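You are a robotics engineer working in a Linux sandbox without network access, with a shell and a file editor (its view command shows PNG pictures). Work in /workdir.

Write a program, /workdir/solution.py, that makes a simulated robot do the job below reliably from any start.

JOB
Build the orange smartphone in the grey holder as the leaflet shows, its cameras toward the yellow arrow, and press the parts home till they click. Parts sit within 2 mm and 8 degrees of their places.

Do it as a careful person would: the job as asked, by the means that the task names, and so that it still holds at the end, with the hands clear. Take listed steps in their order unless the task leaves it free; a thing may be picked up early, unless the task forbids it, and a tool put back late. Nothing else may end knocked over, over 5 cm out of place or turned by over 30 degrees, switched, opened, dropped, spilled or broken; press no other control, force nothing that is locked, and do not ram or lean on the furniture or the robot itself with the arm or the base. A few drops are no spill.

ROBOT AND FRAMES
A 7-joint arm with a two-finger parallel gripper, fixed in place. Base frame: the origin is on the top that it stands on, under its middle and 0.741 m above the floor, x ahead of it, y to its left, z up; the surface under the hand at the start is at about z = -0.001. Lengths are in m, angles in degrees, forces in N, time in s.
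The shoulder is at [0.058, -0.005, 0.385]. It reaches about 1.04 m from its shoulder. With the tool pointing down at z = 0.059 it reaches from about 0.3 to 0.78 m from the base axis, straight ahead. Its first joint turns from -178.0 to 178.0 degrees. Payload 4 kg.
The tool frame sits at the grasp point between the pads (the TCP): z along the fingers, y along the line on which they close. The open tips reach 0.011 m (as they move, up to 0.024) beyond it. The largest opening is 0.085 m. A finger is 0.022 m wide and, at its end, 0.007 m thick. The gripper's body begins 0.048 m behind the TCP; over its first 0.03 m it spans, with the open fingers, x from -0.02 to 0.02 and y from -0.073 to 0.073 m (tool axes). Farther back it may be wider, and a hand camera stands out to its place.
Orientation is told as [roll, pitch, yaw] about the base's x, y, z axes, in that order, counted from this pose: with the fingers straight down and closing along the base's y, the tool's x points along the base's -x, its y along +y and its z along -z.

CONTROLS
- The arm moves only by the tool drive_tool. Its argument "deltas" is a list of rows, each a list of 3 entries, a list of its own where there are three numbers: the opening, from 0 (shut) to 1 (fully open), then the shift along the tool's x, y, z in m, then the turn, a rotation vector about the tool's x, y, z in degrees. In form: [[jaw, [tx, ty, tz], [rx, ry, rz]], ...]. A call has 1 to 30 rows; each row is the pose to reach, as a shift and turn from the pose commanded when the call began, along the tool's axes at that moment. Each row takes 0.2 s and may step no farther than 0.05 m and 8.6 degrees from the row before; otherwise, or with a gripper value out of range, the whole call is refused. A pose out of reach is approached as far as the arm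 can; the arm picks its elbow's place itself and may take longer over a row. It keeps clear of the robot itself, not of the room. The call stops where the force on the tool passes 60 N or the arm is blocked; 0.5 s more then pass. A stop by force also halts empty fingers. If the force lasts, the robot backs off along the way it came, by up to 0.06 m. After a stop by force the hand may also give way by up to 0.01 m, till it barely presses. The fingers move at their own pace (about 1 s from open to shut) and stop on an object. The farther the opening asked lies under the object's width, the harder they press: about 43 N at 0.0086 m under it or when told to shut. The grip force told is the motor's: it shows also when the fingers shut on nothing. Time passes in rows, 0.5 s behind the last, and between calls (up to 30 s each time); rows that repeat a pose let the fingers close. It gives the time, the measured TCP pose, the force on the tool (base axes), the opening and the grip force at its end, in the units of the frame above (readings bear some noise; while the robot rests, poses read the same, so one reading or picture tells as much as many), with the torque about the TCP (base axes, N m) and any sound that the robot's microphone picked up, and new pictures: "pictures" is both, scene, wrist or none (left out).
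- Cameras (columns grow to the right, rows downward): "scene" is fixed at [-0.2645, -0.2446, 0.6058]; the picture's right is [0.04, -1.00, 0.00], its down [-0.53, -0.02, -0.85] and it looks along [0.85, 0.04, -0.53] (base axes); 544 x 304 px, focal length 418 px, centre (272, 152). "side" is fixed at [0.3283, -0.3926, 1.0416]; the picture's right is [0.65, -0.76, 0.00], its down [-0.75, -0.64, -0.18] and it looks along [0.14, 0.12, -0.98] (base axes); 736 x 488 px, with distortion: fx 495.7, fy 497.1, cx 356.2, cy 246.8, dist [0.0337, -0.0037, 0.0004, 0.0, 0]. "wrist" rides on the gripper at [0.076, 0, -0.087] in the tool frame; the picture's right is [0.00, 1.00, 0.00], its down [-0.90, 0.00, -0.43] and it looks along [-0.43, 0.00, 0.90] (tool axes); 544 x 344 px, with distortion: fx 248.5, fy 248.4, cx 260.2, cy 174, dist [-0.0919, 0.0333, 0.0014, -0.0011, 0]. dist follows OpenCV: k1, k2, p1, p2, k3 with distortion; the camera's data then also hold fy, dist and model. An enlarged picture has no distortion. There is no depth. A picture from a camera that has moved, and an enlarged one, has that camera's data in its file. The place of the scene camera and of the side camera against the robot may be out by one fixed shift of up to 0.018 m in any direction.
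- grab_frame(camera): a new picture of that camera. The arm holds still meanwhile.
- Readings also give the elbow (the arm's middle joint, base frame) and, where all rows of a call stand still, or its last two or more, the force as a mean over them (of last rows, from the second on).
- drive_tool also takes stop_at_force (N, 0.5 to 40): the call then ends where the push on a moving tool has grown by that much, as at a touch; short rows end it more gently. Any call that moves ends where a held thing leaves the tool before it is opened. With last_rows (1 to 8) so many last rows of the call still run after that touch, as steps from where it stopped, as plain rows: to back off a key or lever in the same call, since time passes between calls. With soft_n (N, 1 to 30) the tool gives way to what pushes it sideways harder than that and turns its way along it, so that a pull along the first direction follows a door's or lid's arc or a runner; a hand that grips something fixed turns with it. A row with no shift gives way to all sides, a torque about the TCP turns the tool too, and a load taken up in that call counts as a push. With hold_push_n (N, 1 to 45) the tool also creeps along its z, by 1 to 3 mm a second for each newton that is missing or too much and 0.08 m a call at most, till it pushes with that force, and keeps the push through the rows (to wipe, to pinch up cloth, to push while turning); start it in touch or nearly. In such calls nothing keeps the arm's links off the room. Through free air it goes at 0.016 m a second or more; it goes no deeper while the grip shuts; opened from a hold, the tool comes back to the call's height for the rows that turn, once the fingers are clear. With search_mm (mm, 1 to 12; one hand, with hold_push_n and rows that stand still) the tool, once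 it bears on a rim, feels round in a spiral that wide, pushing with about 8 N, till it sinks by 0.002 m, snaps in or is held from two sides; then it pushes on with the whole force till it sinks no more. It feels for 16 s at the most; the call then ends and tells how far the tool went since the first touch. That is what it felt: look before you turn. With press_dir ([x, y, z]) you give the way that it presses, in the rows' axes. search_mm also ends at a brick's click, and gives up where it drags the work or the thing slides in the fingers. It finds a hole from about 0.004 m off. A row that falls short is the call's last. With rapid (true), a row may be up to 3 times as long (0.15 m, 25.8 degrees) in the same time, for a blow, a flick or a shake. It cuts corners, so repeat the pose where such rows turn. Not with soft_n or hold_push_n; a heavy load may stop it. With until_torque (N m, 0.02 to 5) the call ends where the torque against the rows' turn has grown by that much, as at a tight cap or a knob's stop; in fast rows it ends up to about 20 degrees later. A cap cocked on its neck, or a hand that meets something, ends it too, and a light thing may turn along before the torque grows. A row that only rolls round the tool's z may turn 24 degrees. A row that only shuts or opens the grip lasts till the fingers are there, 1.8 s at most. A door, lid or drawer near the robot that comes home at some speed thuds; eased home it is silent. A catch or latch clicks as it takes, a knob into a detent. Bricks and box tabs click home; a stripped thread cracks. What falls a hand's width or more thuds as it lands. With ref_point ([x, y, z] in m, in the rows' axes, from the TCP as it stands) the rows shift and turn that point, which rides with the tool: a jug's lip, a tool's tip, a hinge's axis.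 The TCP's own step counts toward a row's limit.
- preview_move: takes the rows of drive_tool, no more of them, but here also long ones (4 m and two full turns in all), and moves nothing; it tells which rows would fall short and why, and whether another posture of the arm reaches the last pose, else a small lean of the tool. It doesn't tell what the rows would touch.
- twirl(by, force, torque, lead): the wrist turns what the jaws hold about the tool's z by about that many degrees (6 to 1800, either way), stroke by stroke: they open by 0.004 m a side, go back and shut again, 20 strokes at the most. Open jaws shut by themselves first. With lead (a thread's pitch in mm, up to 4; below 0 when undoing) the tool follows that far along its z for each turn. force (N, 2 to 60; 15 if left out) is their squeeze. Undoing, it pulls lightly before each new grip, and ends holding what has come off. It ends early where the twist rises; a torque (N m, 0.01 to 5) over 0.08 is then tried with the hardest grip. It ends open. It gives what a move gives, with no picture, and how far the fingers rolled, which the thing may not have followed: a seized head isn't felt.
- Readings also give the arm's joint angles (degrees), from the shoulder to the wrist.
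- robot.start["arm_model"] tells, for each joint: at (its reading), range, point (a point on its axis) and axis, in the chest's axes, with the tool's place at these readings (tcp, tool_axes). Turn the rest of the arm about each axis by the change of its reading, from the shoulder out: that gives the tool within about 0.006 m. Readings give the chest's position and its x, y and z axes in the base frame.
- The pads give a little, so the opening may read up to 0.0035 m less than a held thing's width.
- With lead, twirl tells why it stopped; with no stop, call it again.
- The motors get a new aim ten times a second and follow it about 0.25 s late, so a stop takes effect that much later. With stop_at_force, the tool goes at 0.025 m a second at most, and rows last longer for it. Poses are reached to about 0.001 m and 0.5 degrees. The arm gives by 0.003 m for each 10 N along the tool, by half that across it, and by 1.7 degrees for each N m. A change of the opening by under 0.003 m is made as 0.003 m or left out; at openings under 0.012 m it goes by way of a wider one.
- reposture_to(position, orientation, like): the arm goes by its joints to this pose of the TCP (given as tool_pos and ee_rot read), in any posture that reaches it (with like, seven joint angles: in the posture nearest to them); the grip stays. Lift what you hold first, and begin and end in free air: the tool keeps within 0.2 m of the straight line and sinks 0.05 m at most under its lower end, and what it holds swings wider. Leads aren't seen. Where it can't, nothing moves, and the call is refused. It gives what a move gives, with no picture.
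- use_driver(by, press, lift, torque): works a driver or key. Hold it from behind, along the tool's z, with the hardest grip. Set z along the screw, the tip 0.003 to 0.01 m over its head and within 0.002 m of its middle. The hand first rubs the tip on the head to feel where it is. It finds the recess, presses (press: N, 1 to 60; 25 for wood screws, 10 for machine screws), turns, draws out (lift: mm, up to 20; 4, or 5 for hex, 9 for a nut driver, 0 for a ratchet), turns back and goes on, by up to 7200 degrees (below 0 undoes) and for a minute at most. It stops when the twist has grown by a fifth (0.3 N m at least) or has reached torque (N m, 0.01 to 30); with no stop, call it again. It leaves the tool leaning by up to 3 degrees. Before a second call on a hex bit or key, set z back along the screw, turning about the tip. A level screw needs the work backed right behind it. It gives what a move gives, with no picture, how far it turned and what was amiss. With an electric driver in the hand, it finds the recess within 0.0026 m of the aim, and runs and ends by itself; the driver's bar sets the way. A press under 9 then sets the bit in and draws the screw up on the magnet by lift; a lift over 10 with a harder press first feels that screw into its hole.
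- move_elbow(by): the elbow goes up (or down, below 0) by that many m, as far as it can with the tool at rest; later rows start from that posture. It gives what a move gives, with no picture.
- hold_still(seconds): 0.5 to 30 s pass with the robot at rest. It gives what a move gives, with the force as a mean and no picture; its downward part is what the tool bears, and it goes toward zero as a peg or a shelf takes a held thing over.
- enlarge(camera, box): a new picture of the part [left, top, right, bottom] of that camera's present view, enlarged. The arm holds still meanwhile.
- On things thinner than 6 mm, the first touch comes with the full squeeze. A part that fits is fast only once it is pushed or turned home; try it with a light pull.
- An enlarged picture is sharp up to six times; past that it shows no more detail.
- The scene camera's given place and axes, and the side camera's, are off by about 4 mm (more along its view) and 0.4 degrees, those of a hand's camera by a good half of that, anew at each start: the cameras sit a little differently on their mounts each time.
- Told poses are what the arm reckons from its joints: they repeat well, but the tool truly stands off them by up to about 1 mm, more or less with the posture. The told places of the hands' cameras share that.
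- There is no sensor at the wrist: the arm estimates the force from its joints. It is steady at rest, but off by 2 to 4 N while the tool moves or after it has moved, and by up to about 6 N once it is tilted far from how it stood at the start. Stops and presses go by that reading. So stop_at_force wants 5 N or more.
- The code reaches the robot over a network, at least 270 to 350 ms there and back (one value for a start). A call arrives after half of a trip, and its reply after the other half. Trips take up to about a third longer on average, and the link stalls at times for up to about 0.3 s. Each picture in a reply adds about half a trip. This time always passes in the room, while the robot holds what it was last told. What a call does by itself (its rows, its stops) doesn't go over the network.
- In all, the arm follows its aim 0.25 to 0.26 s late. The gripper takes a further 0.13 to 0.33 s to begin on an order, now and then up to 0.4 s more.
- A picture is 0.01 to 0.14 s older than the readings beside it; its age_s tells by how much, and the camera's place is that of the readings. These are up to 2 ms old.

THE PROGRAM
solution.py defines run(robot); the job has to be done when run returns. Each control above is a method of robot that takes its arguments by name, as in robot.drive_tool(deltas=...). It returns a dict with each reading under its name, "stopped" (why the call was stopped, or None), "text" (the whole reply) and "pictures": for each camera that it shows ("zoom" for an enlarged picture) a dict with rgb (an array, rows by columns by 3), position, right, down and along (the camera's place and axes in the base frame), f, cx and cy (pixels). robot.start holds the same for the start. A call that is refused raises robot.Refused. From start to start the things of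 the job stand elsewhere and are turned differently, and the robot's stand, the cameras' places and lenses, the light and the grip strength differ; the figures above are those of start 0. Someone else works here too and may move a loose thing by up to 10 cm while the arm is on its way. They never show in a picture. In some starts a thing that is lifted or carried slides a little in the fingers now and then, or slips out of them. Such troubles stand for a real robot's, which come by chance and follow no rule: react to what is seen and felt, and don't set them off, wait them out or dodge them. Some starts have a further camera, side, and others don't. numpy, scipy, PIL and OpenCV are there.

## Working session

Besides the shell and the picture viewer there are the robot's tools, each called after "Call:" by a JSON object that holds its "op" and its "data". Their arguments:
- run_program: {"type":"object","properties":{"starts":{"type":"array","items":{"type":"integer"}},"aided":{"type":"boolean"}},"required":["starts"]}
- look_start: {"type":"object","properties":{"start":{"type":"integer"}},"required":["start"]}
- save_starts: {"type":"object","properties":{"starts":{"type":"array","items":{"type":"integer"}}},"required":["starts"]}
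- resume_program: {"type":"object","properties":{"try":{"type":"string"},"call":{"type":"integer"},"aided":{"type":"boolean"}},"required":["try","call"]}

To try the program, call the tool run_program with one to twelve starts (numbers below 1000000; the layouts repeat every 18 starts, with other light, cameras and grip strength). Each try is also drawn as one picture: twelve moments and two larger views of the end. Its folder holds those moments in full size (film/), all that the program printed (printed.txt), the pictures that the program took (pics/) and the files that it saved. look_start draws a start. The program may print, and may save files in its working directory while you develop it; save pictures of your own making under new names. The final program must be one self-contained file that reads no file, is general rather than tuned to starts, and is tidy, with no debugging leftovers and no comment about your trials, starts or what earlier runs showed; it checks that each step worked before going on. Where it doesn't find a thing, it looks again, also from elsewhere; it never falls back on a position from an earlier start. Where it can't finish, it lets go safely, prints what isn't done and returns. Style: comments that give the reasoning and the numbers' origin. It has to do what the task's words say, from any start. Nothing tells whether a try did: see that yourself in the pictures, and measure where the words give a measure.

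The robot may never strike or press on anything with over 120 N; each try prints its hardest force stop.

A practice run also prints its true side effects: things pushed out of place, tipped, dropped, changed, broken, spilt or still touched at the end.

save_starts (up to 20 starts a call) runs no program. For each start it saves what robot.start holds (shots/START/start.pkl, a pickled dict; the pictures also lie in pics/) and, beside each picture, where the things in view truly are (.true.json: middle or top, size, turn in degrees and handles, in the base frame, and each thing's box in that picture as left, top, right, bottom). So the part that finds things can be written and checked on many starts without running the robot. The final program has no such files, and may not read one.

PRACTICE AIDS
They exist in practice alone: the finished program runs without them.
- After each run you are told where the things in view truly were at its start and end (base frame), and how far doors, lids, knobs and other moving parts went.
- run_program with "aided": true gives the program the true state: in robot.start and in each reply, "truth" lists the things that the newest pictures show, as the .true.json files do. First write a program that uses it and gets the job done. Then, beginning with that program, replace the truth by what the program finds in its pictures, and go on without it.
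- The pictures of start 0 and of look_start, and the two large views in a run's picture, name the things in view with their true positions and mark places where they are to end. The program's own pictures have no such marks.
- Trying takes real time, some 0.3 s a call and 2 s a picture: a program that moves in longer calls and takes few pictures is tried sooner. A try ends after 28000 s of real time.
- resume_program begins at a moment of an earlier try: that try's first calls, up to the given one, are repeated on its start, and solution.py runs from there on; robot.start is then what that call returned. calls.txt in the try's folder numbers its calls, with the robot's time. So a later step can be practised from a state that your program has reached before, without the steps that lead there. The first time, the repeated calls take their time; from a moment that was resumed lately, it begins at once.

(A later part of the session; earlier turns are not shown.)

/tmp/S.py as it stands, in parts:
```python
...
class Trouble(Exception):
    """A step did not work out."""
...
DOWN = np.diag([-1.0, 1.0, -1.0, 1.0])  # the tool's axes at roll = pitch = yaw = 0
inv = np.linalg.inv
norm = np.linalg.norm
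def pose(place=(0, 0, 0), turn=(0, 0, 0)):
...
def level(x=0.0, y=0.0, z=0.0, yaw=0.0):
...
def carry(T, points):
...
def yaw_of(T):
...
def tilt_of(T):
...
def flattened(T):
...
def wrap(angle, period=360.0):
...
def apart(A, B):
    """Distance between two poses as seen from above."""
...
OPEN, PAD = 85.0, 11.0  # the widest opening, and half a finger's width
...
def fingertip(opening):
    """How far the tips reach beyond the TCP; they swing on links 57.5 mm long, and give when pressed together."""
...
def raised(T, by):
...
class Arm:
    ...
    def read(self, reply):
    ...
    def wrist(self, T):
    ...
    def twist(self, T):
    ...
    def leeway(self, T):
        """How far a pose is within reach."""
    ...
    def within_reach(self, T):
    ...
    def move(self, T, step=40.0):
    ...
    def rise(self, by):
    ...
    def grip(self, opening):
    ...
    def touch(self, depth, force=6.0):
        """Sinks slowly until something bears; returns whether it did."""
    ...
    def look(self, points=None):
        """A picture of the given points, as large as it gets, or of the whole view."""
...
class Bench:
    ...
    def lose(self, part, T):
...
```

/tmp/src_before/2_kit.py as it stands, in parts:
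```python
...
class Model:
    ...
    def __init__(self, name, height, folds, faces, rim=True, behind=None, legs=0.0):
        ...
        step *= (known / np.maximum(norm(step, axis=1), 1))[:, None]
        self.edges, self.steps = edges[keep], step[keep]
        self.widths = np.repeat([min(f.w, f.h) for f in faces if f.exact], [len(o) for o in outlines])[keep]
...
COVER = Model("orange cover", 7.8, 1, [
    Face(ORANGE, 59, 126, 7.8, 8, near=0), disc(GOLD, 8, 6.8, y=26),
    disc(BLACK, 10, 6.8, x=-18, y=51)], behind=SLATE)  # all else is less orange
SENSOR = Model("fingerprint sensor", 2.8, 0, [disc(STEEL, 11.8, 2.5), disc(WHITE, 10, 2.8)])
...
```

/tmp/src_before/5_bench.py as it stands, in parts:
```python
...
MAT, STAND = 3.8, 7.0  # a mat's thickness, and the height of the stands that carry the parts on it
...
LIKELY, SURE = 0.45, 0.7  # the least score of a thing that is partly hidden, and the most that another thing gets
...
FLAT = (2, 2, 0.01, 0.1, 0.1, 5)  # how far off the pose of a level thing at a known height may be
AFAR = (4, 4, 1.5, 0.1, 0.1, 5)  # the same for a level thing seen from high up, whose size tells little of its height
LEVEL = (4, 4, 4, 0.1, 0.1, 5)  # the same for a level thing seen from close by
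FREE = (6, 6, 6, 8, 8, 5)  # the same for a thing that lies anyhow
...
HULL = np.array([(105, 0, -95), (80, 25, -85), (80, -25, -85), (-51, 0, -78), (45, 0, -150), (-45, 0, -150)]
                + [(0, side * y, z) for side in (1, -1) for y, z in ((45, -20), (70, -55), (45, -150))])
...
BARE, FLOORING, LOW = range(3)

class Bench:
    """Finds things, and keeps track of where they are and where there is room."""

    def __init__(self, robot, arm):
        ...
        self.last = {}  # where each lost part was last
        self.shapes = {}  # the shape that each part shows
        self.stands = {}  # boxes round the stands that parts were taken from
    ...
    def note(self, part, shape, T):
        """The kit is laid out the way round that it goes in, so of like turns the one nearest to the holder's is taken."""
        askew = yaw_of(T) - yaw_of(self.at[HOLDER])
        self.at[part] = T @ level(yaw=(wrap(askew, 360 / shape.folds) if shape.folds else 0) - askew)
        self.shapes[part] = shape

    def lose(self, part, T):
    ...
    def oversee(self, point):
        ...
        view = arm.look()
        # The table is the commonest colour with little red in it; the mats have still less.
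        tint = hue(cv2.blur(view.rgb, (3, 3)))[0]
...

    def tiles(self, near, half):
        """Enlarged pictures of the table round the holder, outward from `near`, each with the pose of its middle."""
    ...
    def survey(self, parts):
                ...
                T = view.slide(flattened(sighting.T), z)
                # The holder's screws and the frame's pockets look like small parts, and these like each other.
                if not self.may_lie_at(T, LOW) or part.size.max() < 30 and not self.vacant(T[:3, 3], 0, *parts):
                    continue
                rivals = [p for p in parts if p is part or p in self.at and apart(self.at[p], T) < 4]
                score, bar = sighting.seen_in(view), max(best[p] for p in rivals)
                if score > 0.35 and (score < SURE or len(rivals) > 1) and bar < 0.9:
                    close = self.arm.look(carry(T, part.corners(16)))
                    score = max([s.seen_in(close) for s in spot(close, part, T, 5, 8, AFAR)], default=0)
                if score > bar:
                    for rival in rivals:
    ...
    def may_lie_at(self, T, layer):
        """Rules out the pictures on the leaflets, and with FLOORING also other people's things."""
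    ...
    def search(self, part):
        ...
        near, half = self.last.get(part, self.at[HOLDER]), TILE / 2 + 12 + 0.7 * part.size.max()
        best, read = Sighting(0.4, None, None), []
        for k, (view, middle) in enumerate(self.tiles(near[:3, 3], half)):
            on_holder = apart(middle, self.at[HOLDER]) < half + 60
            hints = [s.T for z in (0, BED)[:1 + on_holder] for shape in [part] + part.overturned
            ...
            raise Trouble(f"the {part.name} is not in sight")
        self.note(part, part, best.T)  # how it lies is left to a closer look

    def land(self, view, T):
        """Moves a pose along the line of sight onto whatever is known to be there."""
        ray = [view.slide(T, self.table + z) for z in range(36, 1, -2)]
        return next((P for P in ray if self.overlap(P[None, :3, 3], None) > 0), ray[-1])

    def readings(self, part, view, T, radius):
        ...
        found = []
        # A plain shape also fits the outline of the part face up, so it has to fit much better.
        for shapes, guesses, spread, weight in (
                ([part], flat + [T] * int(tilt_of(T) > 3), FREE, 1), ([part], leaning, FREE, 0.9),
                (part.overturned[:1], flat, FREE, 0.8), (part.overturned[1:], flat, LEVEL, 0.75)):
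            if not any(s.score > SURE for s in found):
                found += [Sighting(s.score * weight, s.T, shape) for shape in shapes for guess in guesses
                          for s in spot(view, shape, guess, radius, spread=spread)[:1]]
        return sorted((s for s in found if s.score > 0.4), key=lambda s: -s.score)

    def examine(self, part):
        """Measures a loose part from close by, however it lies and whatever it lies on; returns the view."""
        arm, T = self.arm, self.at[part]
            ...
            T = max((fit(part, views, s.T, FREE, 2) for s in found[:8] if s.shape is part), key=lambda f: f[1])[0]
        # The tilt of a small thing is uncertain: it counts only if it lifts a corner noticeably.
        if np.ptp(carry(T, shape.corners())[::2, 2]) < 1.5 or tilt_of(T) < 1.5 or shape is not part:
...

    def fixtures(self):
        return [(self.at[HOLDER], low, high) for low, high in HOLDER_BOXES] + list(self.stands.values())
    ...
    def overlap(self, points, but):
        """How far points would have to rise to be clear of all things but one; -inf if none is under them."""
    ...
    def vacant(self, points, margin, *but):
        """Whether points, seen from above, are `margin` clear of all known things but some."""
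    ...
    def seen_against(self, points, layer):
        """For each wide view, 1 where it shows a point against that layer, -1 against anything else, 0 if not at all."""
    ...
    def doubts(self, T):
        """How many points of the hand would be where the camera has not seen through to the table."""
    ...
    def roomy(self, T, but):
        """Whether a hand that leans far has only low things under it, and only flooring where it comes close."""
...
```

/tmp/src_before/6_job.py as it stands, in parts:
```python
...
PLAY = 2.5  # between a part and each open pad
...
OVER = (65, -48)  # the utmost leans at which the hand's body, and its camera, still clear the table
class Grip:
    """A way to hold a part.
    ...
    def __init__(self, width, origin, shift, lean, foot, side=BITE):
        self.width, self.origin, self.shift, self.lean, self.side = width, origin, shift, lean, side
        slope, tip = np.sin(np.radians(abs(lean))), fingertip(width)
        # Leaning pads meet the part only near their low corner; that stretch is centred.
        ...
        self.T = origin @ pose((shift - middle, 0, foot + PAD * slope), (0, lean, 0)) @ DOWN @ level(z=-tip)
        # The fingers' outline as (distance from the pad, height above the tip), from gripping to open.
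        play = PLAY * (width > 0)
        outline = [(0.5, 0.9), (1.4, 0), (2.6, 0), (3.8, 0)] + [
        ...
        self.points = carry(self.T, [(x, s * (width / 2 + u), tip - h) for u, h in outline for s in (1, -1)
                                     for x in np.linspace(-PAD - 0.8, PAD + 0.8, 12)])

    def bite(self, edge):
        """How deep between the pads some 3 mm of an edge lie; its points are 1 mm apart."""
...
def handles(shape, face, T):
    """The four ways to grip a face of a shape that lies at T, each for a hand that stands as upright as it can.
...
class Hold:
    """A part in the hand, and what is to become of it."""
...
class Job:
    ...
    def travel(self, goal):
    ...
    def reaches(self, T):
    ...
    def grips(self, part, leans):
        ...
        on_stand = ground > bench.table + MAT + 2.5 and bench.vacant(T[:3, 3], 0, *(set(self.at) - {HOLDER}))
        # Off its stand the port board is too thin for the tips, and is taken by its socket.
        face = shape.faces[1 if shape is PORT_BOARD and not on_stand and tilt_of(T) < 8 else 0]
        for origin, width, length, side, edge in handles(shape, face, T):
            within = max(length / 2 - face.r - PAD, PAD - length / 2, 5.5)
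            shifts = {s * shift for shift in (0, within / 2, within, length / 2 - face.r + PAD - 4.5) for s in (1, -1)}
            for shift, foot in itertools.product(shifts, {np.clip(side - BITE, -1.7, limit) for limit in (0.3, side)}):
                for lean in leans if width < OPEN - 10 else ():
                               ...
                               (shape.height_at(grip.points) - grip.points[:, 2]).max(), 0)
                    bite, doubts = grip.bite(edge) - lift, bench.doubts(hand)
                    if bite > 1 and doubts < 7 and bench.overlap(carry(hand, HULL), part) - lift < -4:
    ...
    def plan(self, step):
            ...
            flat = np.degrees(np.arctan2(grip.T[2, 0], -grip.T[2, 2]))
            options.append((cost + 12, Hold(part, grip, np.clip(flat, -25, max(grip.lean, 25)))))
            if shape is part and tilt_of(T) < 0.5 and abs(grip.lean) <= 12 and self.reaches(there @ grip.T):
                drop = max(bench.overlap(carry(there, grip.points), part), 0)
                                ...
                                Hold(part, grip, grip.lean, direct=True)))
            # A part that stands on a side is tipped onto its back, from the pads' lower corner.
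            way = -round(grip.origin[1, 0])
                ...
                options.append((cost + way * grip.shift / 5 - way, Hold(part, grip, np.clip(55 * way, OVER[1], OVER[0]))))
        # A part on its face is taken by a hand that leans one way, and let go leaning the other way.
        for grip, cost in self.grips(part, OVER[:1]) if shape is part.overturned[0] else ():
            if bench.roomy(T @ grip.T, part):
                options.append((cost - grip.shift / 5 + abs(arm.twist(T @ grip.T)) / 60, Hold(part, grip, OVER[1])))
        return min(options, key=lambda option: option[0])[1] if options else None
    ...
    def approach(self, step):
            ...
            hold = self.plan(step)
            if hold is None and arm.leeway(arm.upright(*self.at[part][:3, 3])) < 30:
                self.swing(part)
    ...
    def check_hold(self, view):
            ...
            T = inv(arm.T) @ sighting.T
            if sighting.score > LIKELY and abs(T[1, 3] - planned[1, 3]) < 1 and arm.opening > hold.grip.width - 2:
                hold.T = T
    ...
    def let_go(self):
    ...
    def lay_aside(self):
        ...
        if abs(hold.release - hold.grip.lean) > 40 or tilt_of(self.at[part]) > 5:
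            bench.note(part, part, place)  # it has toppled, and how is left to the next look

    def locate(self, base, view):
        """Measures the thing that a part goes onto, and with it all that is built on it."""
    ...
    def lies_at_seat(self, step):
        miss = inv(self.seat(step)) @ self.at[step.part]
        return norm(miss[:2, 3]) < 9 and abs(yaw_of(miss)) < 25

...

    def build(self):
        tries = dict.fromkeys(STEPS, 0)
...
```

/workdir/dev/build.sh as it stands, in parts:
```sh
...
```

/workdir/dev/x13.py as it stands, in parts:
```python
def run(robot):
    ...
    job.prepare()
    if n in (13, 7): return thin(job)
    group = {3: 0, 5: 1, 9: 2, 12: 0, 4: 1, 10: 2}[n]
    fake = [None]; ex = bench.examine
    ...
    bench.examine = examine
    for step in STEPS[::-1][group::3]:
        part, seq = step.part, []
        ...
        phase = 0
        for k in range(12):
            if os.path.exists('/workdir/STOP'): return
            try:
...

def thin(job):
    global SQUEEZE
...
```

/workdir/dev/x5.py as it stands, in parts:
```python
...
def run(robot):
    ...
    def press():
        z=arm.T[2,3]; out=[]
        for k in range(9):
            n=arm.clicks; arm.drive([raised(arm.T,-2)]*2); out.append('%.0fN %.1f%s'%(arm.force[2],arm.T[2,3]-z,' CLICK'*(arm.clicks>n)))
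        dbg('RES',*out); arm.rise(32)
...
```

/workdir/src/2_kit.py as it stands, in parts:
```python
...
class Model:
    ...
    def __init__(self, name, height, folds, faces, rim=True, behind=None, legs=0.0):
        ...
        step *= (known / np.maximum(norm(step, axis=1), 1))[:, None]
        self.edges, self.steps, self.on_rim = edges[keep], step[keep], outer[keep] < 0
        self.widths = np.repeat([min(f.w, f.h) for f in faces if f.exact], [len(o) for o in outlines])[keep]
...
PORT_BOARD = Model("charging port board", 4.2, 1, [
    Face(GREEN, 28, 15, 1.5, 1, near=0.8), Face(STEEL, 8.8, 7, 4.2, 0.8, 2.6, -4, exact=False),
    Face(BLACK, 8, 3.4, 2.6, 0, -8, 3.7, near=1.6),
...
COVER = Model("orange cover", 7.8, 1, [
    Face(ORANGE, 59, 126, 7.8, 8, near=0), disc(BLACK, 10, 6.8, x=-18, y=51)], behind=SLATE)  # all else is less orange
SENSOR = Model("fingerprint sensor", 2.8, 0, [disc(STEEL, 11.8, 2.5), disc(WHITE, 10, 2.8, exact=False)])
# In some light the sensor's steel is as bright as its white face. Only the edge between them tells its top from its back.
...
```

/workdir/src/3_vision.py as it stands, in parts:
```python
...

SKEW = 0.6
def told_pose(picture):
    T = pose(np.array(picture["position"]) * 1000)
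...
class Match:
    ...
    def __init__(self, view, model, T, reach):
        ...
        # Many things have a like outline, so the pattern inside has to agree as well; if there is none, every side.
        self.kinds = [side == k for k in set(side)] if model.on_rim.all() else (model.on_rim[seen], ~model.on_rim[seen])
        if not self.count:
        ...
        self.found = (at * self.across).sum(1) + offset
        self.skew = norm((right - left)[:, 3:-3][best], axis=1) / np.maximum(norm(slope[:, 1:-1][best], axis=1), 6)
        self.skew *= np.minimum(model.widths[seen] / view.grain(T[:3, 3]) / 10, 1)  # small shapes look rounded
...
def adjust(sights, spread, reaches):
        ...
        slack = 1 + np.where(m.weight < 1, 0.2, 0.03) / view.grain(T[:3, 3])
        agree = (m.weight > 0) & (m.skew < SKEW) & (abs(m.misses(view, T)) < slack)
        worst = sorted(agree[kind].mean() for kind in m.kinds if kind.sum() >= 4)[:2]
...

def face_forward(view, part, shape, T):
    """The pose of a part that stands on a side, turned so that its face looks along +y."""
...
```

View /tmp/m.png

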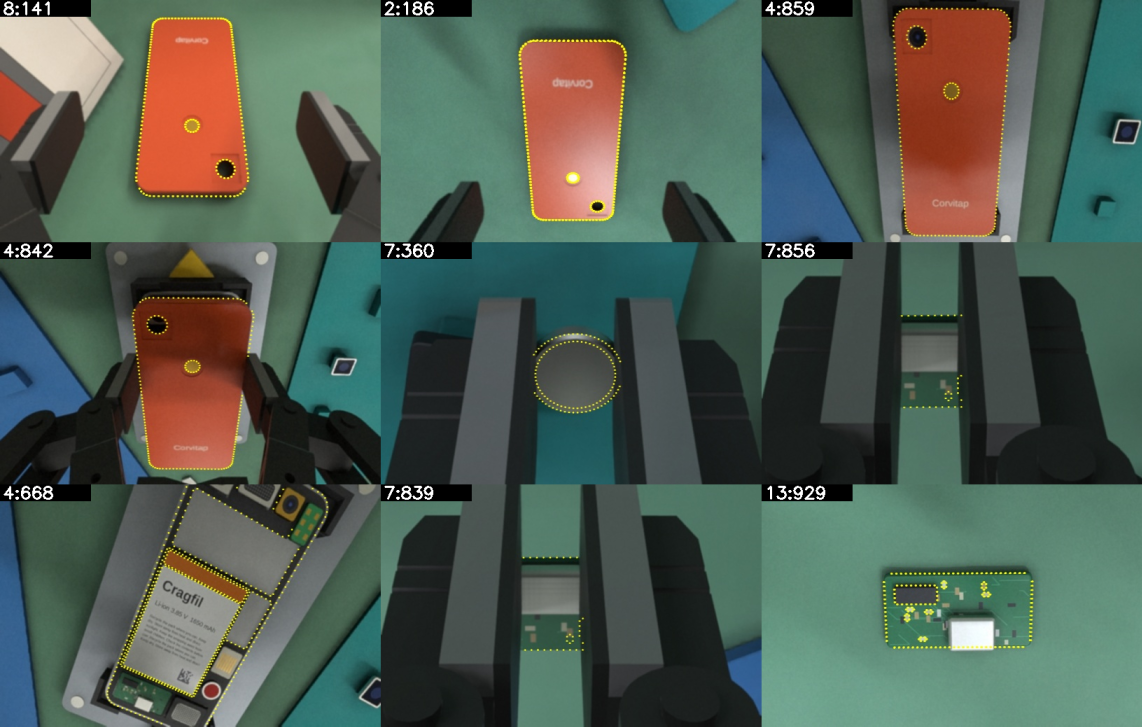

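```bash
cd /workdir && dev/l.sh 032_start9 820 867 | grep "readings\|plan" | cut -c1-170 | sed -n '1,8p;24,40p'; dev/l.sh 032_start3 430 440 | grep "plan" | cut -c1-170;  dev/l.sh 032_start3 606 614 | cut -c1-170
```

```text
 # readings 820 [(0.68 2 [458.25 264.64 -0.62 -21.43 0.02]) (0.62 1 [458.6 266.34 2.55 -110.37 1.67])]
 # RES plan headphone jack 2 [458.25 264.62 -0.67 158.59 0.0] (w 13.4 yaw -90 shift -8.9 lean 0 foot 0 turn tip55 doubts 0)
 # readings 826 [(0.71 2 [456.35 259.99 6.13 158.82 0.01]) (0.66 1 [457.09 262.59 2.21 70.6 9.74])]
 # RES plan headphone jack 2 [456.38 260.05 6.0 -21.16 0.0] (w 13.4 yaw -90 shift -8.9 lean 0 foot 0 turn tip55 doubts 0)
 # readings 828 [(0.65 2 [459.11 267.5 5.75 -21.16 0.0]) (0.65 2 [459.14 267.55 5.57 -19.37 0.01])]
 # RES plan headphone jack 2 [459.09 267.46 5.64 158.91 0.0] (w 13.4 yaw -90 shift -8.9 lean 0 foot 0 turn tip55 doubts 0)
 # readings 830 [(0.73 2 [456.65 260.75 5.14 158.92 0.0]) (0.73 2 [456.63 260.71 5.22 158.91 0.0])]
 # RES plan headphone jack 2 [456.65 260.75 5.13 -21.08 0.0] (w 13.4 yaw -90 shift -8.9 lean 0 foot 0 turn tip55 doubts 0)
 # RES plan headphone jack 1 [456.23 257.95 10.34 -111.22 0.0] (w 14.0 yaw 0 shift -3.8 lean 65 foot 0 turn tip-48 doubts 0)
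 # readings 849 [(0.71 2 [456.43 261.04 6.85 158.65 0.01]) (0.68 2 [457.06 263.29 0.93 158.65 0.01])]
 # RES plan headphone jack 2 [456.45 261.08 6.76 -21.35 0.0] (w 13.4 yaw -90 shift -8.9 lean 0 foot 0 turn tip55 doubts 0)
 # readings 851 [(0.69 0 [457.12 262.5 2.06 68.47 88.95]) (0.65 2 [458.4 265.13 0.27 -20.94 0.0])]
 # RES plan headphone jack 0 [457.14 262.45 2.75 -111.14 81.64] (w 14 yaw 0 shift 0.0 lean 0 foot 0 turn tip25 doubts 0)
 # RES plan headphone jack 0 [457.14 262.45 2.75 -111.14 81.64] (w 14 yaw 0 shift 0.0 lean 0 foot 0 turn tip25 doubts 0)
 # readings 856 [(0.72 0 [457.27 262.49 2.28 -111.27 89.68])]
 # RES plan headphone jack 0 [457.25 262.41 2.72 -111.23 84.38] (w 14 yaw 0 shift 0.0 lean 0 foot 0 turn tip25 doubts 0)
 # RES plan small shield 1 [596.55 166.12 -8.44 -47.66 0.32] (w 14.0 yaw -90 shift 0.0 lean 0 foot 0 turn tip-0 doubts 0)
 # RES plan small shield 1 [597.34 166.52 -8.24 -47.7 0.0] (w 14.0 yaw -90 shift 0.0 lean 0 foot 0 turn tip0 doubts 0)
606 follow<move<recover 4 t 1590.5 [323.3 419.3 63.9] [-0.1 -0.1 -173.6] F [1.1 1.7 -1.0] o 20.4 0.0 
 # RES plan charging port board 1 [318.0 417.57 -8.52 -172.8 0.0] (w 15.0 yaw 0 shift 2.8 lean 0 foot 0 turn tip0 doubts 0)
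607 follow<travel<travel<approach 6 t 1593.3 [315.4 417.2 63.9] [0.5 0.1 -172.6] F [0.0 1.2 0.7] o 45.6 0.1 [61 52 4 98 -5 31 -47] 
608 look<examine<g<examine<approach {box: [196 125 321 204]}
 # readings 608 [(0.88 0 [316.87 415.26 -9.36 -172.58 1.85]) (0.88 0 [316.9 415.26 -9.3 -172.58 1.83])]
 # fit examine charging port board [608] [317.17 415.26 -8.83 -172.5 0.03] d [-0.29 0.03 0.53] [-0.02 -0.02 0.08] share 0.96
 # RES examine 608 0 [317.43 415.3 -8.24 -172.5 0.0]
 # RES plan charging port board 1 [317.43 415.3 -8.24 -172.5 0.0] (w 15.0 yaw 0 shift 0.0 lean 0 foot 0 turn tip0 doubts 0)
609 follow<pick<_run 7 t 1597.2 [317.7 415.9 19.8] [-0.2 0.0 -172.6] F [-0.6 2.1 0.5] o 20.4 0.1 
610 touch<pick<_run 22 {stop_at_force: 6.0} t 1599.9 [317.4 415.6 15.4] [-0.1 0.0 -172.6] F [0.5 1.2 0.6] o 20.4 0.3 row 9y 
 # fit pick charging port board [608] [317.99 415.35 -8.51 -171.52 0.01] d [-0.68 0.02 0. ] [ 0. -0. 0.98] share 0.52
611 jog<settle<pick 8 t 1602.3 [317.4 415.4 15.5] [-0.2 0.0 -172.6] F [-0.5 0.3 0.0] o 20.4 0.0 
612 jog<settle<pick 8 t 1604.7 [318.5 415.6 15.5] [-0.2 0.0 -172.6] F [-0.9 1.4 0.2] o 20.4 0.0 
613 grip<pick<_run 1 t 1606.2 [318.5 415.6 15.6] [-0.2 0.0 -172.6] F [-0.2 1.5 -0.1] o 16.4 0.1 
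614 grip<pick<_run 1 t 1607.6 [318.9 416.4 19.4] [-0.1 0.0 -172.6] F [-0.4 0.4 0.5] o 5.2 0.1 row 1: the force on the tool passed its {stops so far: 1 the hardest at 60 N
 # >>> the arm stopped in row 1: the force on the tool passed its limit at 60 N (the readings are from after the stop); the commanded pose is now the measured one
```

```bash
cd /workdir && python3 - <<'E'
exec(open('dev/sub.py').read())
sub('src/2_kit.py','''near=0), disc(BLACK, 10, 6.8, x=-18, y=51)], behind=SLATE)''','''near=0), disc(GOLD, 8, 6.8, y=26),
    disc(BLACK, 10, 7.1, x=-18, y=51)], behind=SLATE)''',
'self.edges, self.steps, self.on_rim = edges[keep], step[keep], outer[keep] < 0','self.edges, self.steps = edges[keep], step[keep]',
'SENSOR = Model("fing','COVER_PATCH = Model("patch of the cover", 7.8, 0, [disc(ORANGE, 7, 7.8)])\nSENSOR = Model("fing',
'''Face(STEEL, 8.8, 7, 4.2, 0.8, 2.6, -4, exact=False)''','''Face(STEEL, 8.8, 7, 4.2, 0.8, 2.6, -4, exact=False)''')
sub('src/3_vision.py','SKEW = 0.6\n','',
'''        self.kinds = [side == k for k in set(side)] if model.on_rim.all() else (model.on_rim[seen], ~model.on_rim[seen])''',
'''        self.kinds = (known, ~known) if model.steps.any() else [side == k for k in set(side)]''',
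'(m.skew < SKEW)','(m.skew < 0.6)',
'''        self.skew = norm((right''','''        # In a mesh or in print there is some edge everywhere, but it seldom runs the right way.
        self.skew = norm((right''',
('def face_forward',''),
'''def shows_face(view, part, T):
    """The cover and the sensor look alike from both sides, but for a hole and a fine ring."""
    if part is COVER:
        hole = T @ level(*POCKETS[REAR_CAMERA])
        return view.shows(carry(hole, COVER_PATCH.corners())).all() and likeness(view, COVER_PATCH, hole) < 0.5
    return part is not SENSOR or fit(SENSOR_FACE, [view], T, (1, 1, 2, 0.1, 0.1, 0.1))[1] > 0.4


def on_side(view, part, shape, T):
    """The pose of a part that stands on a side: it faces the camera if its pattern shows, and else away."""
    if carry(inv(T), view.T[:3, 3])[1] < 0:
        T = T @ level(yaw=180)
    upright = pose((0, -part.height / 2, shape.height / 2), (-90, 0, 0)) @ level(yaw=90 * (shape.height != part.size[1]))
    facing = any(s.score > 0.4 for half in (0, 180) for s in spot(view, part, T @ upright @ level(yaw=half), 3, 0))
    return T @ level(yaw=180 * (not facing)) @ upright
''')
sub('src/5_bench.py',
('        # The table is the commonest','    def tiles'),
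'''        self.overviews.append((view, floor_masks(view)))
        return view

''',
'''

class Bench:''','''

def floor_masks(view):
    """The table is the commonest colour with little red in it; the mats have still less."""
    tint = hue(cv2.blur(view.rgb, (3, 3)))[0]
    cool = tint[(tint[..., 0] < -0.1) & (tint[..., 1] > tint[..., 2] + 0.08)]
    table = np.median(cool, axis=0) if len(cool) else np.array([-0.3, 0.2, 0.1])
    bare = (norm(tint - table, axis=2) < 0.11).astype(np.uint8)
    plain = cv2.morphologyEx(bare | (tint[..., 0] < table[0]), cv2.MORPH_OPEN, np.ones((5, 5)))
    return cv2.medianBlur(bare, 3), cv2.morphologyEx(plain, cv2.MORPH_CLOSE, np.ones((19, 19))), binary_fill_holes(plain)


class Bench:''',
'''        self.shapes = {}  # the shape''','''        self.fallen = set()  # the parts that may not be face up
        self.shapes = {}  # the shape''',
'apart(self.at[p], T) < 4]','apart(self.at[p], T) < 6]',
'''                if score > 0.35 and (score < SURE or len(rivals) > 1) and bar < 0.9:
                    close = self.arm.look(carry(T, part.corners(16)))
                    score = max([s.seen_in(close) for s in spot(close, part, T, 5, 8, AFAR)], default=0)
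''','''                if score < max(bar - 0.1, 0.3) or bar > 0.85:
                    continue
                close = self.arm.look(carry(T, part.corners(16)))
                score = max([s.seen_in(close) for s in spot(close, part, T, 5, 8, AFAR)], default=0)
''',
'''                if not self.may_lie_at(T, LOW) or part.size.max() < 30 and not self.vacant(T[:3, 3], 0, *parts):
                    continue
''','''                unsure = [p for p in parts if best[p] < SURE or p.size.max() < 30]
                if not self.may_lie_at(T, LOW) or part.size.max() < 30 and not self.vacant(T[:3, 3], 0, *unsure):
                    continue
''',"The holder's screws and the frame's pockets look like small parts, and these like each other.","Screws, pockets and chips look like small parts, and these like each other.",
'''        best, read = Sighting(0.4, None, None), []
''','''        best, read = Sighting(0.4, None, None), []
        self.fallen.add(part)
''',
'''        self.note(part, part, best.T)  # how it lies is left to a closer look
''','''        self.note(part, part, best.T)  # how it lies is left to a closer look
        if best.shape is part and best.score > SURE:
            self.fallen.discard(part)
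''',
('        # A plain shape also fits','    def examine'),
'''        # A plain shape also fits the outline of the part face up, so it has to fit much better.
        ways = [([part], flat + [T] * int(tilt_of(T) > 3), FREE, 1), ([part], leaning, FREE, 0.9),
                (part.overturned[:1], flat, FREE, 0.8), (part.overturned[1:], flat, LEVEL, 0.78)]
        for shapes, guesses, spread, weight in ways if part in self.fallen else ways[:2]:
            if not any(s.score > SURE and s.shape is part for s in found):
                found += [Sighting(s.score * weight, s.T, shape) for shape in shapes for guess in guesses
                          for s in spot(view, shape, guess, radius, spread=spread)[:1]
                          if shape is not part or part not in self.fallen or shows_face(view, part, s.T)]
        return sorted((s for s in found if s.score > LIKELY), key=lambda s: -s.score)

''',
('        # The tilt of a small thing is uncertain','    def fixtures'),
'''        if shape is not part:  # a bare outline tells little of the distance
            T = flattened(fit(shape, [view], self.land(view, flattened(T)), FLAT, 2)[0])
        # The tilt of a small thing is uncertain: it counts only if it lifts a corner noticeably.
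        elif np.ptp(carry(T, shape.corners())[::2, 2]) < 1.5 or tilt_of(T) < 1.5:
            T = flattened(fit(shape, [view], flattened(T), LEVEL)[0])
            T = view.slide(T, max(T[2, 3], self.table))
            self.fallen.discard(part)
        if shape in part.overturned[1:]:
            T, shape = on_side(view, part, shape, T), part
        self.note(part, shape, T)
        return view

''',
'''        self.at[part] = T @ level(yaw=(wrap(askew, 360 / shape.folds) if shape.folds else 0) - askew)
        self.shapes[part] = shape
''','''        if shape.folds:
            turn = wrap(askew, 360 / shape.folds) - askew
        else:  # a round part that leans is to be taken across its level diameter
            turn = np.degrees(np.arctan2(T[2, 1], T[2, 0])) if tilt_of(T) > 10 else -askew
        self.at[part], self.shapes[part] = T @ level(yaw=turn), shape
''',
'''        ray = [view.slide(T, self.table + z) for z in range(36, 1, -2)]
        return next((P for P in ray if self.overlap(P[None, :3, 3], None) > 0), ray[-1])
''','''        ray = [view.slide(T, self.table + z) for z in range(36, 3, -1)]
        on_table = self.seen_against(lattice(ray[-1], 2, 5), BARE).sum() > 0
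        return next((P for P in ray if self.overlap(P[None, :3, 3], None) > 0), view.slide(T, self.table + MAT * (not on_table)))
''')
sub('src/6_job.py',
('        slope, tip = np.sin','        # The fingers\' outline'),
'''        angle, tip = np.radians(abs(lean)) + 1e-9, fingertip(width)
        # Leaning pads meet the part only on either side of their low corner; that stretch is centred.
        ahead, behind = min((side - foot) / np.tan(angle), 2 * PAD * np.cos(angle)), (side - foot) * np.tan(angle)
        middle = np.sign(lean) * (PAD * np.cos(angle) + (behind - ahead) / 2)
        self.T = origin @ pose((shift - middle, 0, foot + PAD * np.sin(angle)), (0, lean, 0)) @ DOWN @ level(z=-tip)
''',
'''        for origin, width, length, side, edge in handles(shape, face, T):
''','''        for origin, width, length, side, edge in handles(shape, face, T):
            if face is PORT_BOARD.faces[1] and width == face.w:
                continue
''','is taken by its socket.','is taken by the flat ends of its socket.',
'''            options.append((cost + 12, Hold(part, grip, np.clip(flat, -25, max(grip.lean, 25)))))
''','''            if tilt_of(T) > 50:  # it is tipped far enough to topple, from the pads' lower corner
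                options.append((cost + np.sign(flat) * (grip.shift / 5 - 1), Hold(part, grip, np.clip(flat, OVER[1], 55))))
            options.append((cost + 14, Hold(part, grip, np.clip(flat, -25, max(grip.lean, 25)))))
''',
('            # A part that stands on a side is tipped','        # A part on its face'),'',
'''        # A part on its face is taken by a hand that leans one way, and let go leaning the other way.
''','''        # A part on its face is taken by a hand that leans one way, and let go leaning the other way.
        # That brings it only a little past the vertical, so it is turned end over end, and topples best if slender.
''',
'''                options.append((cost - grip.shift / 5 + abs(arm.twist(T @ grip.T)) / 60, Hold(part, grip, OVER[1])))''',
'''                stout = part.height / part.size.prod() * grip.width
                options.append((cost - grip.shift / 5 + 15 * stout - 6 + abs(arm.twist(T @ grip.T)) / 60,
                                Hold(part, grip, OVER[1])))''',
'''            bench.note(part, part, place)  # it has toppled, and how is left to the next look
''','''            bench.note(part, part, place)  # it has toppled, and how is left to the next look
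            bench.fallen.add(part)
''',
'if sighting.score > LIKELY and abs(T[1, 3]','if sighting.score > 0.3 and abs(T[1, 3]',
'''        return norm(miss[:2, 3]) < 9 and abs(yaw_of(miss)) < 25''','''        return norm(miss[:2, 3]) < 9 and abs(yaw_of(miss)) < 25 and step.part not in self.bench.fallen''')
E
cd dev; cat > recon.py <<'E'
from load import *
from conf import truths
import re
def recon(run,s,upto=1e9):
    class R: start=pickle.load(open(f'/workdir/shots/{s}/start.pkl','rb'))
    job=Job(R); b=job.bench; M={x.part.name:x.part for x in STEPS}
    for l in open(f'/workdir/runs/{run}_start{s}/log.txt'):
        if (m:=re.match(r'(\d+) look<_look2<oversee',l)) and int(m[1])<upto: v=view(f'{run}_start{s}',m[1]); b.overviews.append((v,floor_masks(v)))
        if m:=re.match(r"\s*# spot holder \d+ \[\([\d.]+, '\[(.*?)\]",l): x=eval(m[1]); job.at[HOLDER]=level(*x[:4]); b.table=x[2]
    for n,T in truths(s).items(): b.note(M[n],M[n],T)
    return job
E
cat > /tmp/a.py <<'E'
from recon import *
for s,p,x in ((3,SMALL_SHIELD,(597.3,166.5,0,-47.7)),(9,MAIN_BOARD,(373,250,0,-106))):
  job=recon('032',s,600); b=job.bench; b.note(p,p.overturned[0],raised(level(*x),b.table)); T=job.at[p]
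  for g,c in list(job.grips(p,OVER[:1]))[:30]:
    if g.shift>=0: print(round(yaw_of(g.T)),'%.1f %.1f'%(g.shift,c),b.roomy(T@g.T,p),end=' | ')
  for yaw in (0,90,180,270): H=T@level(yaw=yaw)@Grip(0,np.eye(4),0,65,0).T; print('\n',yaw,job.reaches(H),b.roomy(H,p),b.doubts(H),b.overlap(carry(H,HULL),p).round(1) if b.overlap(carry(H,HULL),p)>-999 else '',job.can_turn_over(T@level(yaw=yaw)),end='')
  print()
E
python3 - < /tmp/a.py
```

```text
 0 False False 2  False
 90 False False 2  False
 180 True False 0  False
 270 True True 0  True

 0 True True 0  True
 90 True True 0  True
 180 False False 0  False
 270 True False 0  False
```

```bash
cd /workdir && python3 - <<'E'
exec(open('dev/sub.py').read())
sub('src/6_job.py','play = PLAY * (width > 0)','play, half = PLAY * (width > 0), PAD + 0.8 * (abs(lean) < 15)','np.linspace(-PAD - 0.8, PAD + 0.8, 12)','np.linspace(-half, half, 12)',
'grip.bite(edge) - lift,','grip.bite(edge - lift * T[2, :3]),')
E
cd dev; python3 - < /tmp/a.py | grep -v "^ "; python3 t.py | grep "("; cd ..; dev/l.sh 032_start7 812 820 | cut -c1-170|tail -8; dev/l.sh 032_start13 1360 1363 | cut -c1-170|tail -6; dev/l.sh 032_start5 1120 1122 | cut -c1-220|tail -4;  dev/l.sh 032_start5 1567 1570 | cut -c1-170|tail -5
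```

```text
180 0.0 7.1 False | 180 2.8 7.7 False | 180 5.5 7.4 False | -90 0.0 7.2 True | -90 2.8 7.8 True | -90 5.5 7.4 True | 
0 0.0 7.7 True | 0 6.5 7.4 True | 0 13.0 8.3 True | 90 0.0 7.7 True | 90 2.8 8.0 True | 90 5.5 7.6 True | -90 0.0 7.6 False | -90 2.8 8.0 False | -90 5.5 7.5 False | 
rear camera 0 0 0 True 0.3s | (12, 0, 0, 0, 0.0, True)(np.float64(12.0), 90, 0, 0, 0.0, False)(np.float64(11.4), 90, 0, 0, 0.0, False)
charging port board 0 0 0 True 0.1s | (7, 0, 0, 0, 0.0, True)(np.float64(28.0), 90, 0, 0, 0.0, False)(np.float64(27.4), 90, 0, 0, 0.0, False)
fingerprint sensor 0 0 0 True 0.1s | (11.8, 0, 0, 0, 0.0, True)(np.float64(11.8), 0, 0, 0, 0.0, False)(2.8, 0, 0, 0, 0.0, False)
816 pick<thin<_run 9 t 1552.4 [291.7 -63.0 64.1] [0.1 4.3 35.4] F [0.0 -2.4 0.3] o 28.1 42.1 
817 grip<g<thin 1 t 1553.4 [291.5 -62.9 64.0] [0.1 4.3 35.4] F [0.0 -2.4 0.2] o 28.1 41.6 
818 look<thin<_run {box: [209 182 311 247]}
 # spot charging port board 818 [(0.6 [290.13 -64.09 41.46 -55.11 0.89]) (0.6 [290.13 -64.09 41.46 -55.11 0.89])] 0.0s
 # RES hold 818 [ 0.22 -0.05 -0.07] [-0.59 -0.02 -0.51] o 28.1
819 follow<move<thin 5 t 1555.6 [291.1 -63.1 24.7] [-0.2 4.4 35.3] F [-0.8 -2.6 14.0] o 28.1 42.3 
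820 follow<move<thin 5 t 1557.4 [292.0 -63.0 60.5] [0.2 4.1 35.4] F [-0.3 -1.8 0.8] o 28.1 42.3 
 # >>> the hand met something
 # spot memory card reader 1360 [(0.92 [473.65 199.56 43.26 -111.66 1.88])] 0.0s
 # RES hold 1360 [0.06 0.2 0.26] [ 1.4 0.99 -0.15] o 10.7
1361 follow<move<thin 5 t 3084.3 [473.7 199.3 27.5] [-0.2 -0.3 -21.4] F [-2.7 -1.4 10.4] o 10.7 37.9 
1362 follow<move<thin 4 t 3085.9 [474.0 199.4 27.3] [-0.2 -0.4 -21.5] F [-3.3 -2.7 17.5] o 10.7 38.2 
1363 follow<move<thin 4 t 3087.6 [474.2 199.5 27.3] [-0.1 -0.5 -21.5] F [-3.1 -2.6 17.3] o 10.7 38.1 
 # >>> the hand met something
 # fit <genexpr> large shield [1118 1120] [243.84 -79.76 10.19 141.18 58.19] d [ 1.07 -0.14 -0.55] [-0.58 0.05 -0.11] share 0.39
 # RES examine 1118 0 [241.27 -75.38 -7.14 -120.25 38.39]
1122 follow<pick<_run 9 t 3364.7 [227.1 -99.2 65.4] [-12.8 76.5 -132.6] F [1.9 0.5 -0.8] o 21.3 0.1 row 5: the arm was blocked (hand on som {the wrist leant on something up to 17 N:  stops s
 # >>> the arm stopped in row 5: the arm was blocked (hand on something outside); the commanded pose is now the measured one
1568 follow<move<travel<travel 5 t 4854.7 [248.1 -83.8 28.3] [0.1 -11.6 156.5] F [0.5 -0.2 10.1] o 0.0 34.4 [-23 53 1 140 30 -1 -30] {stops so far: 1}
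1569 follow<move<travel<travel 4 t 4856.3 [248.4 -83.8 28.2] [0.3 -12.1 156.0] F [-1.1 -1.4 16.9] o 0.0 34.2 [-24 53 0 139 30 0 -30] {stops so far: 1}
1570 follow<move<travel<travel 4 t 4858.0 [248.0 -83.8 28.2] [-0.1 -11.6 156.0] F [0.1 -2.8 16.9] o 0.0 33.6 [-24 53 1 140 30 -1 -30] {stops so far: 1}
 # >>> the hand met something
 # RES plan large shield 0 [234.31 -65.96 -15.72 -117.18 13.06] None
```

```bash
cd /workdir && python3 - <<'E'
exec(open('dev/sub.py').read())
sub('src/6_job.py','if hold is None and arm.leeway(arm.upright(*self.at[part][:3, 3])) < 30:','if hold is None and norm(arm.wrist(arm.upright(*self.at[part][:3, 3]))) > arm.spans[1] - 30:',
'if face is PORT_BOARD.faces[1] and width == face.w:','if tilt_of(T @ origin) > 40 or face is PORT_BOARD.faces[1] and width == face.w:',
('    def build(self)',''),
'''    def attempt(self, action, *arguments):
        """Returns whether an action went through; if not, the hand is left clear for the next one."""
        try:
            if self.hold:
                self.recover()
            action(*arguments)
            return True
        except Trouble as trouble:
            print(trouble)
        with contextlib.suppress(Trouble):
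            self.recover()
        return False

    def build(self):
        if not any(self.attempt(self.prepare) for _ in range(3)):
            raise Trouble("the work could not be made out")
        tries = dict.fromkeys(STEPS, 0)
        while len(self.built) < len(STEPS):
            step = next(step for step in STEPS if step not in self.built)
            tries[step] += 1
            if tries[step] > 20:  # turning one part over may take five
                raise Trouble(f"the {step.part.name} does not go in")
            self.attempt(self.fit_part, step)

    def withdraw(self):
        """Sets down whatever is still in the hand, and takes the hand away."""
        arm = self.arm
        if self.hold:
            arm.touch(arm.T[2, 3] - self.bench.table)
            self.let_go()
        arm.move(arm.within_reach(raised(arm.T, max(200 - arm.T[2, 3], 0))))


def run(robot):
    job = Job(robot)
    for stage in (job.build, job.withdraw):
        try:
            stage()
        except Trouble as trouble:
            print(f"Stopping: {trouble}.")
    missing = [step.part.name for step in STEPS if step not in job.built]
    print(f"Not fitted: {', '.join(missing)}." if missing else "The phone is built.")
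''')
sub('dev/x13.py',"    if n in (13, 7): return thin(job)\n","    if n in (13, 7): return port(job)\n",
"group = {3: 0, 5: 1, 9: 2, 12: 0, 4: 1, 10: 2}[n]","group = CFG['groups'][str(n)]",
"STEPS[::-1][group::3]","[x for x in STEPS[::-1] if any(g in x.part.name for g in group)]","range(12):\n            if os.path","range(9):\n            if os.path",
('def thin(job)',''),
'''def port(job):
    arm, bench = job.arm, job.bench
    pts = carry(job.at[HOLDER], [(x, y, 0) for x in range(-300, 401, 15) for y in range(-300, 141, 15)])
    def free(lean):
        for p in sorted(pts[bench.bare(pts)], key=lambda p: abs(norm(p[:2]) - 480)):
            for tw in range(-125, 126, 25):
                P = arm.upright(*p, tw) @ DOWN; H = P @ Grip(0, np.eye(4), 0, lean, 0).T
                if job.reaches(H) and bench.roomy(H, None) and bench.bare(carry(P, [(x, y, 0) for x in range(-160, 31, 10) for y in (-30, 0, 30)]) if lean < 0 else carry(P, [(x, y, 0) for x in range(-40, 41, 10) for y in (-40, 0, 40)])).all(): return P
    try:
        P = free(-48); arm.jaw = 0
        for lean in (-48, -52, -56, -60, -66):
            job.arm.travel(raised(P @ Grip(0, np.eye(4), 0, lean, 0).T, 45), 90); arm.touch(60)
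            dbg('TEST cam', lean, round(carry(arm.T, [(x, 0, fingertip(0)) for x in (-11, 11)])[:, 2].min() - bench.table, 1)); arm.rise(45)
    except Exception as t: dbg('TEST', t)
    step = [x for x in STEPS if x.part is PORT_BOARD][0]; part = step.part; seq = []
    for k in range(22):
        if os.path.exists('/workdir/STOP'): return
        try:
            job.pick(step); h = job.hold
            seq.append(f'{_N[0]}:{"ubss"[([part] + part.overturned).index(bench.shape(part))]}{h.grip.width:.0f}L{h.grip.lean}>{h.release:.0f}')
            if h.direct: job.check_hold(arm.look(carry(arm.T @ h.T, part.corners(24))))
            if h.direct and k > 4:
                P = free(65); arm.travel(raised(P @ Grip(0, np.eye(4), 0, 65, 0).T, 40), 90)
                arm.move(raised(arm.T, 25) @ pose(turn=(0, 35, 0))); bench.lose(part, arm.T @ h.T); job.hold = None; arm.grip(30); arm.move(arm.T @ pose(turn=(0, -35, 0)))
            else: job.lay_aside()
        except Trouble as t:
            seq.append(f'{_N[0]}!' + str(t)[4:34]); dbg('>>>', t)
            with contextlib.suppress(Trouble): job.recover()
        dbg('SEQ', seq[-1])
    dbg('TEST', *seq)
    print('\\n' * 30)
''')
E
echo '{"groups":{"3":["narrow","small sh","card"],"5":["sensor","wide","motor"],"9":["cover","main","jack"]}}' > dev/cfg.json; dev/build.sh dev dev/x13.py
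```

```text
1770 solution.py
```

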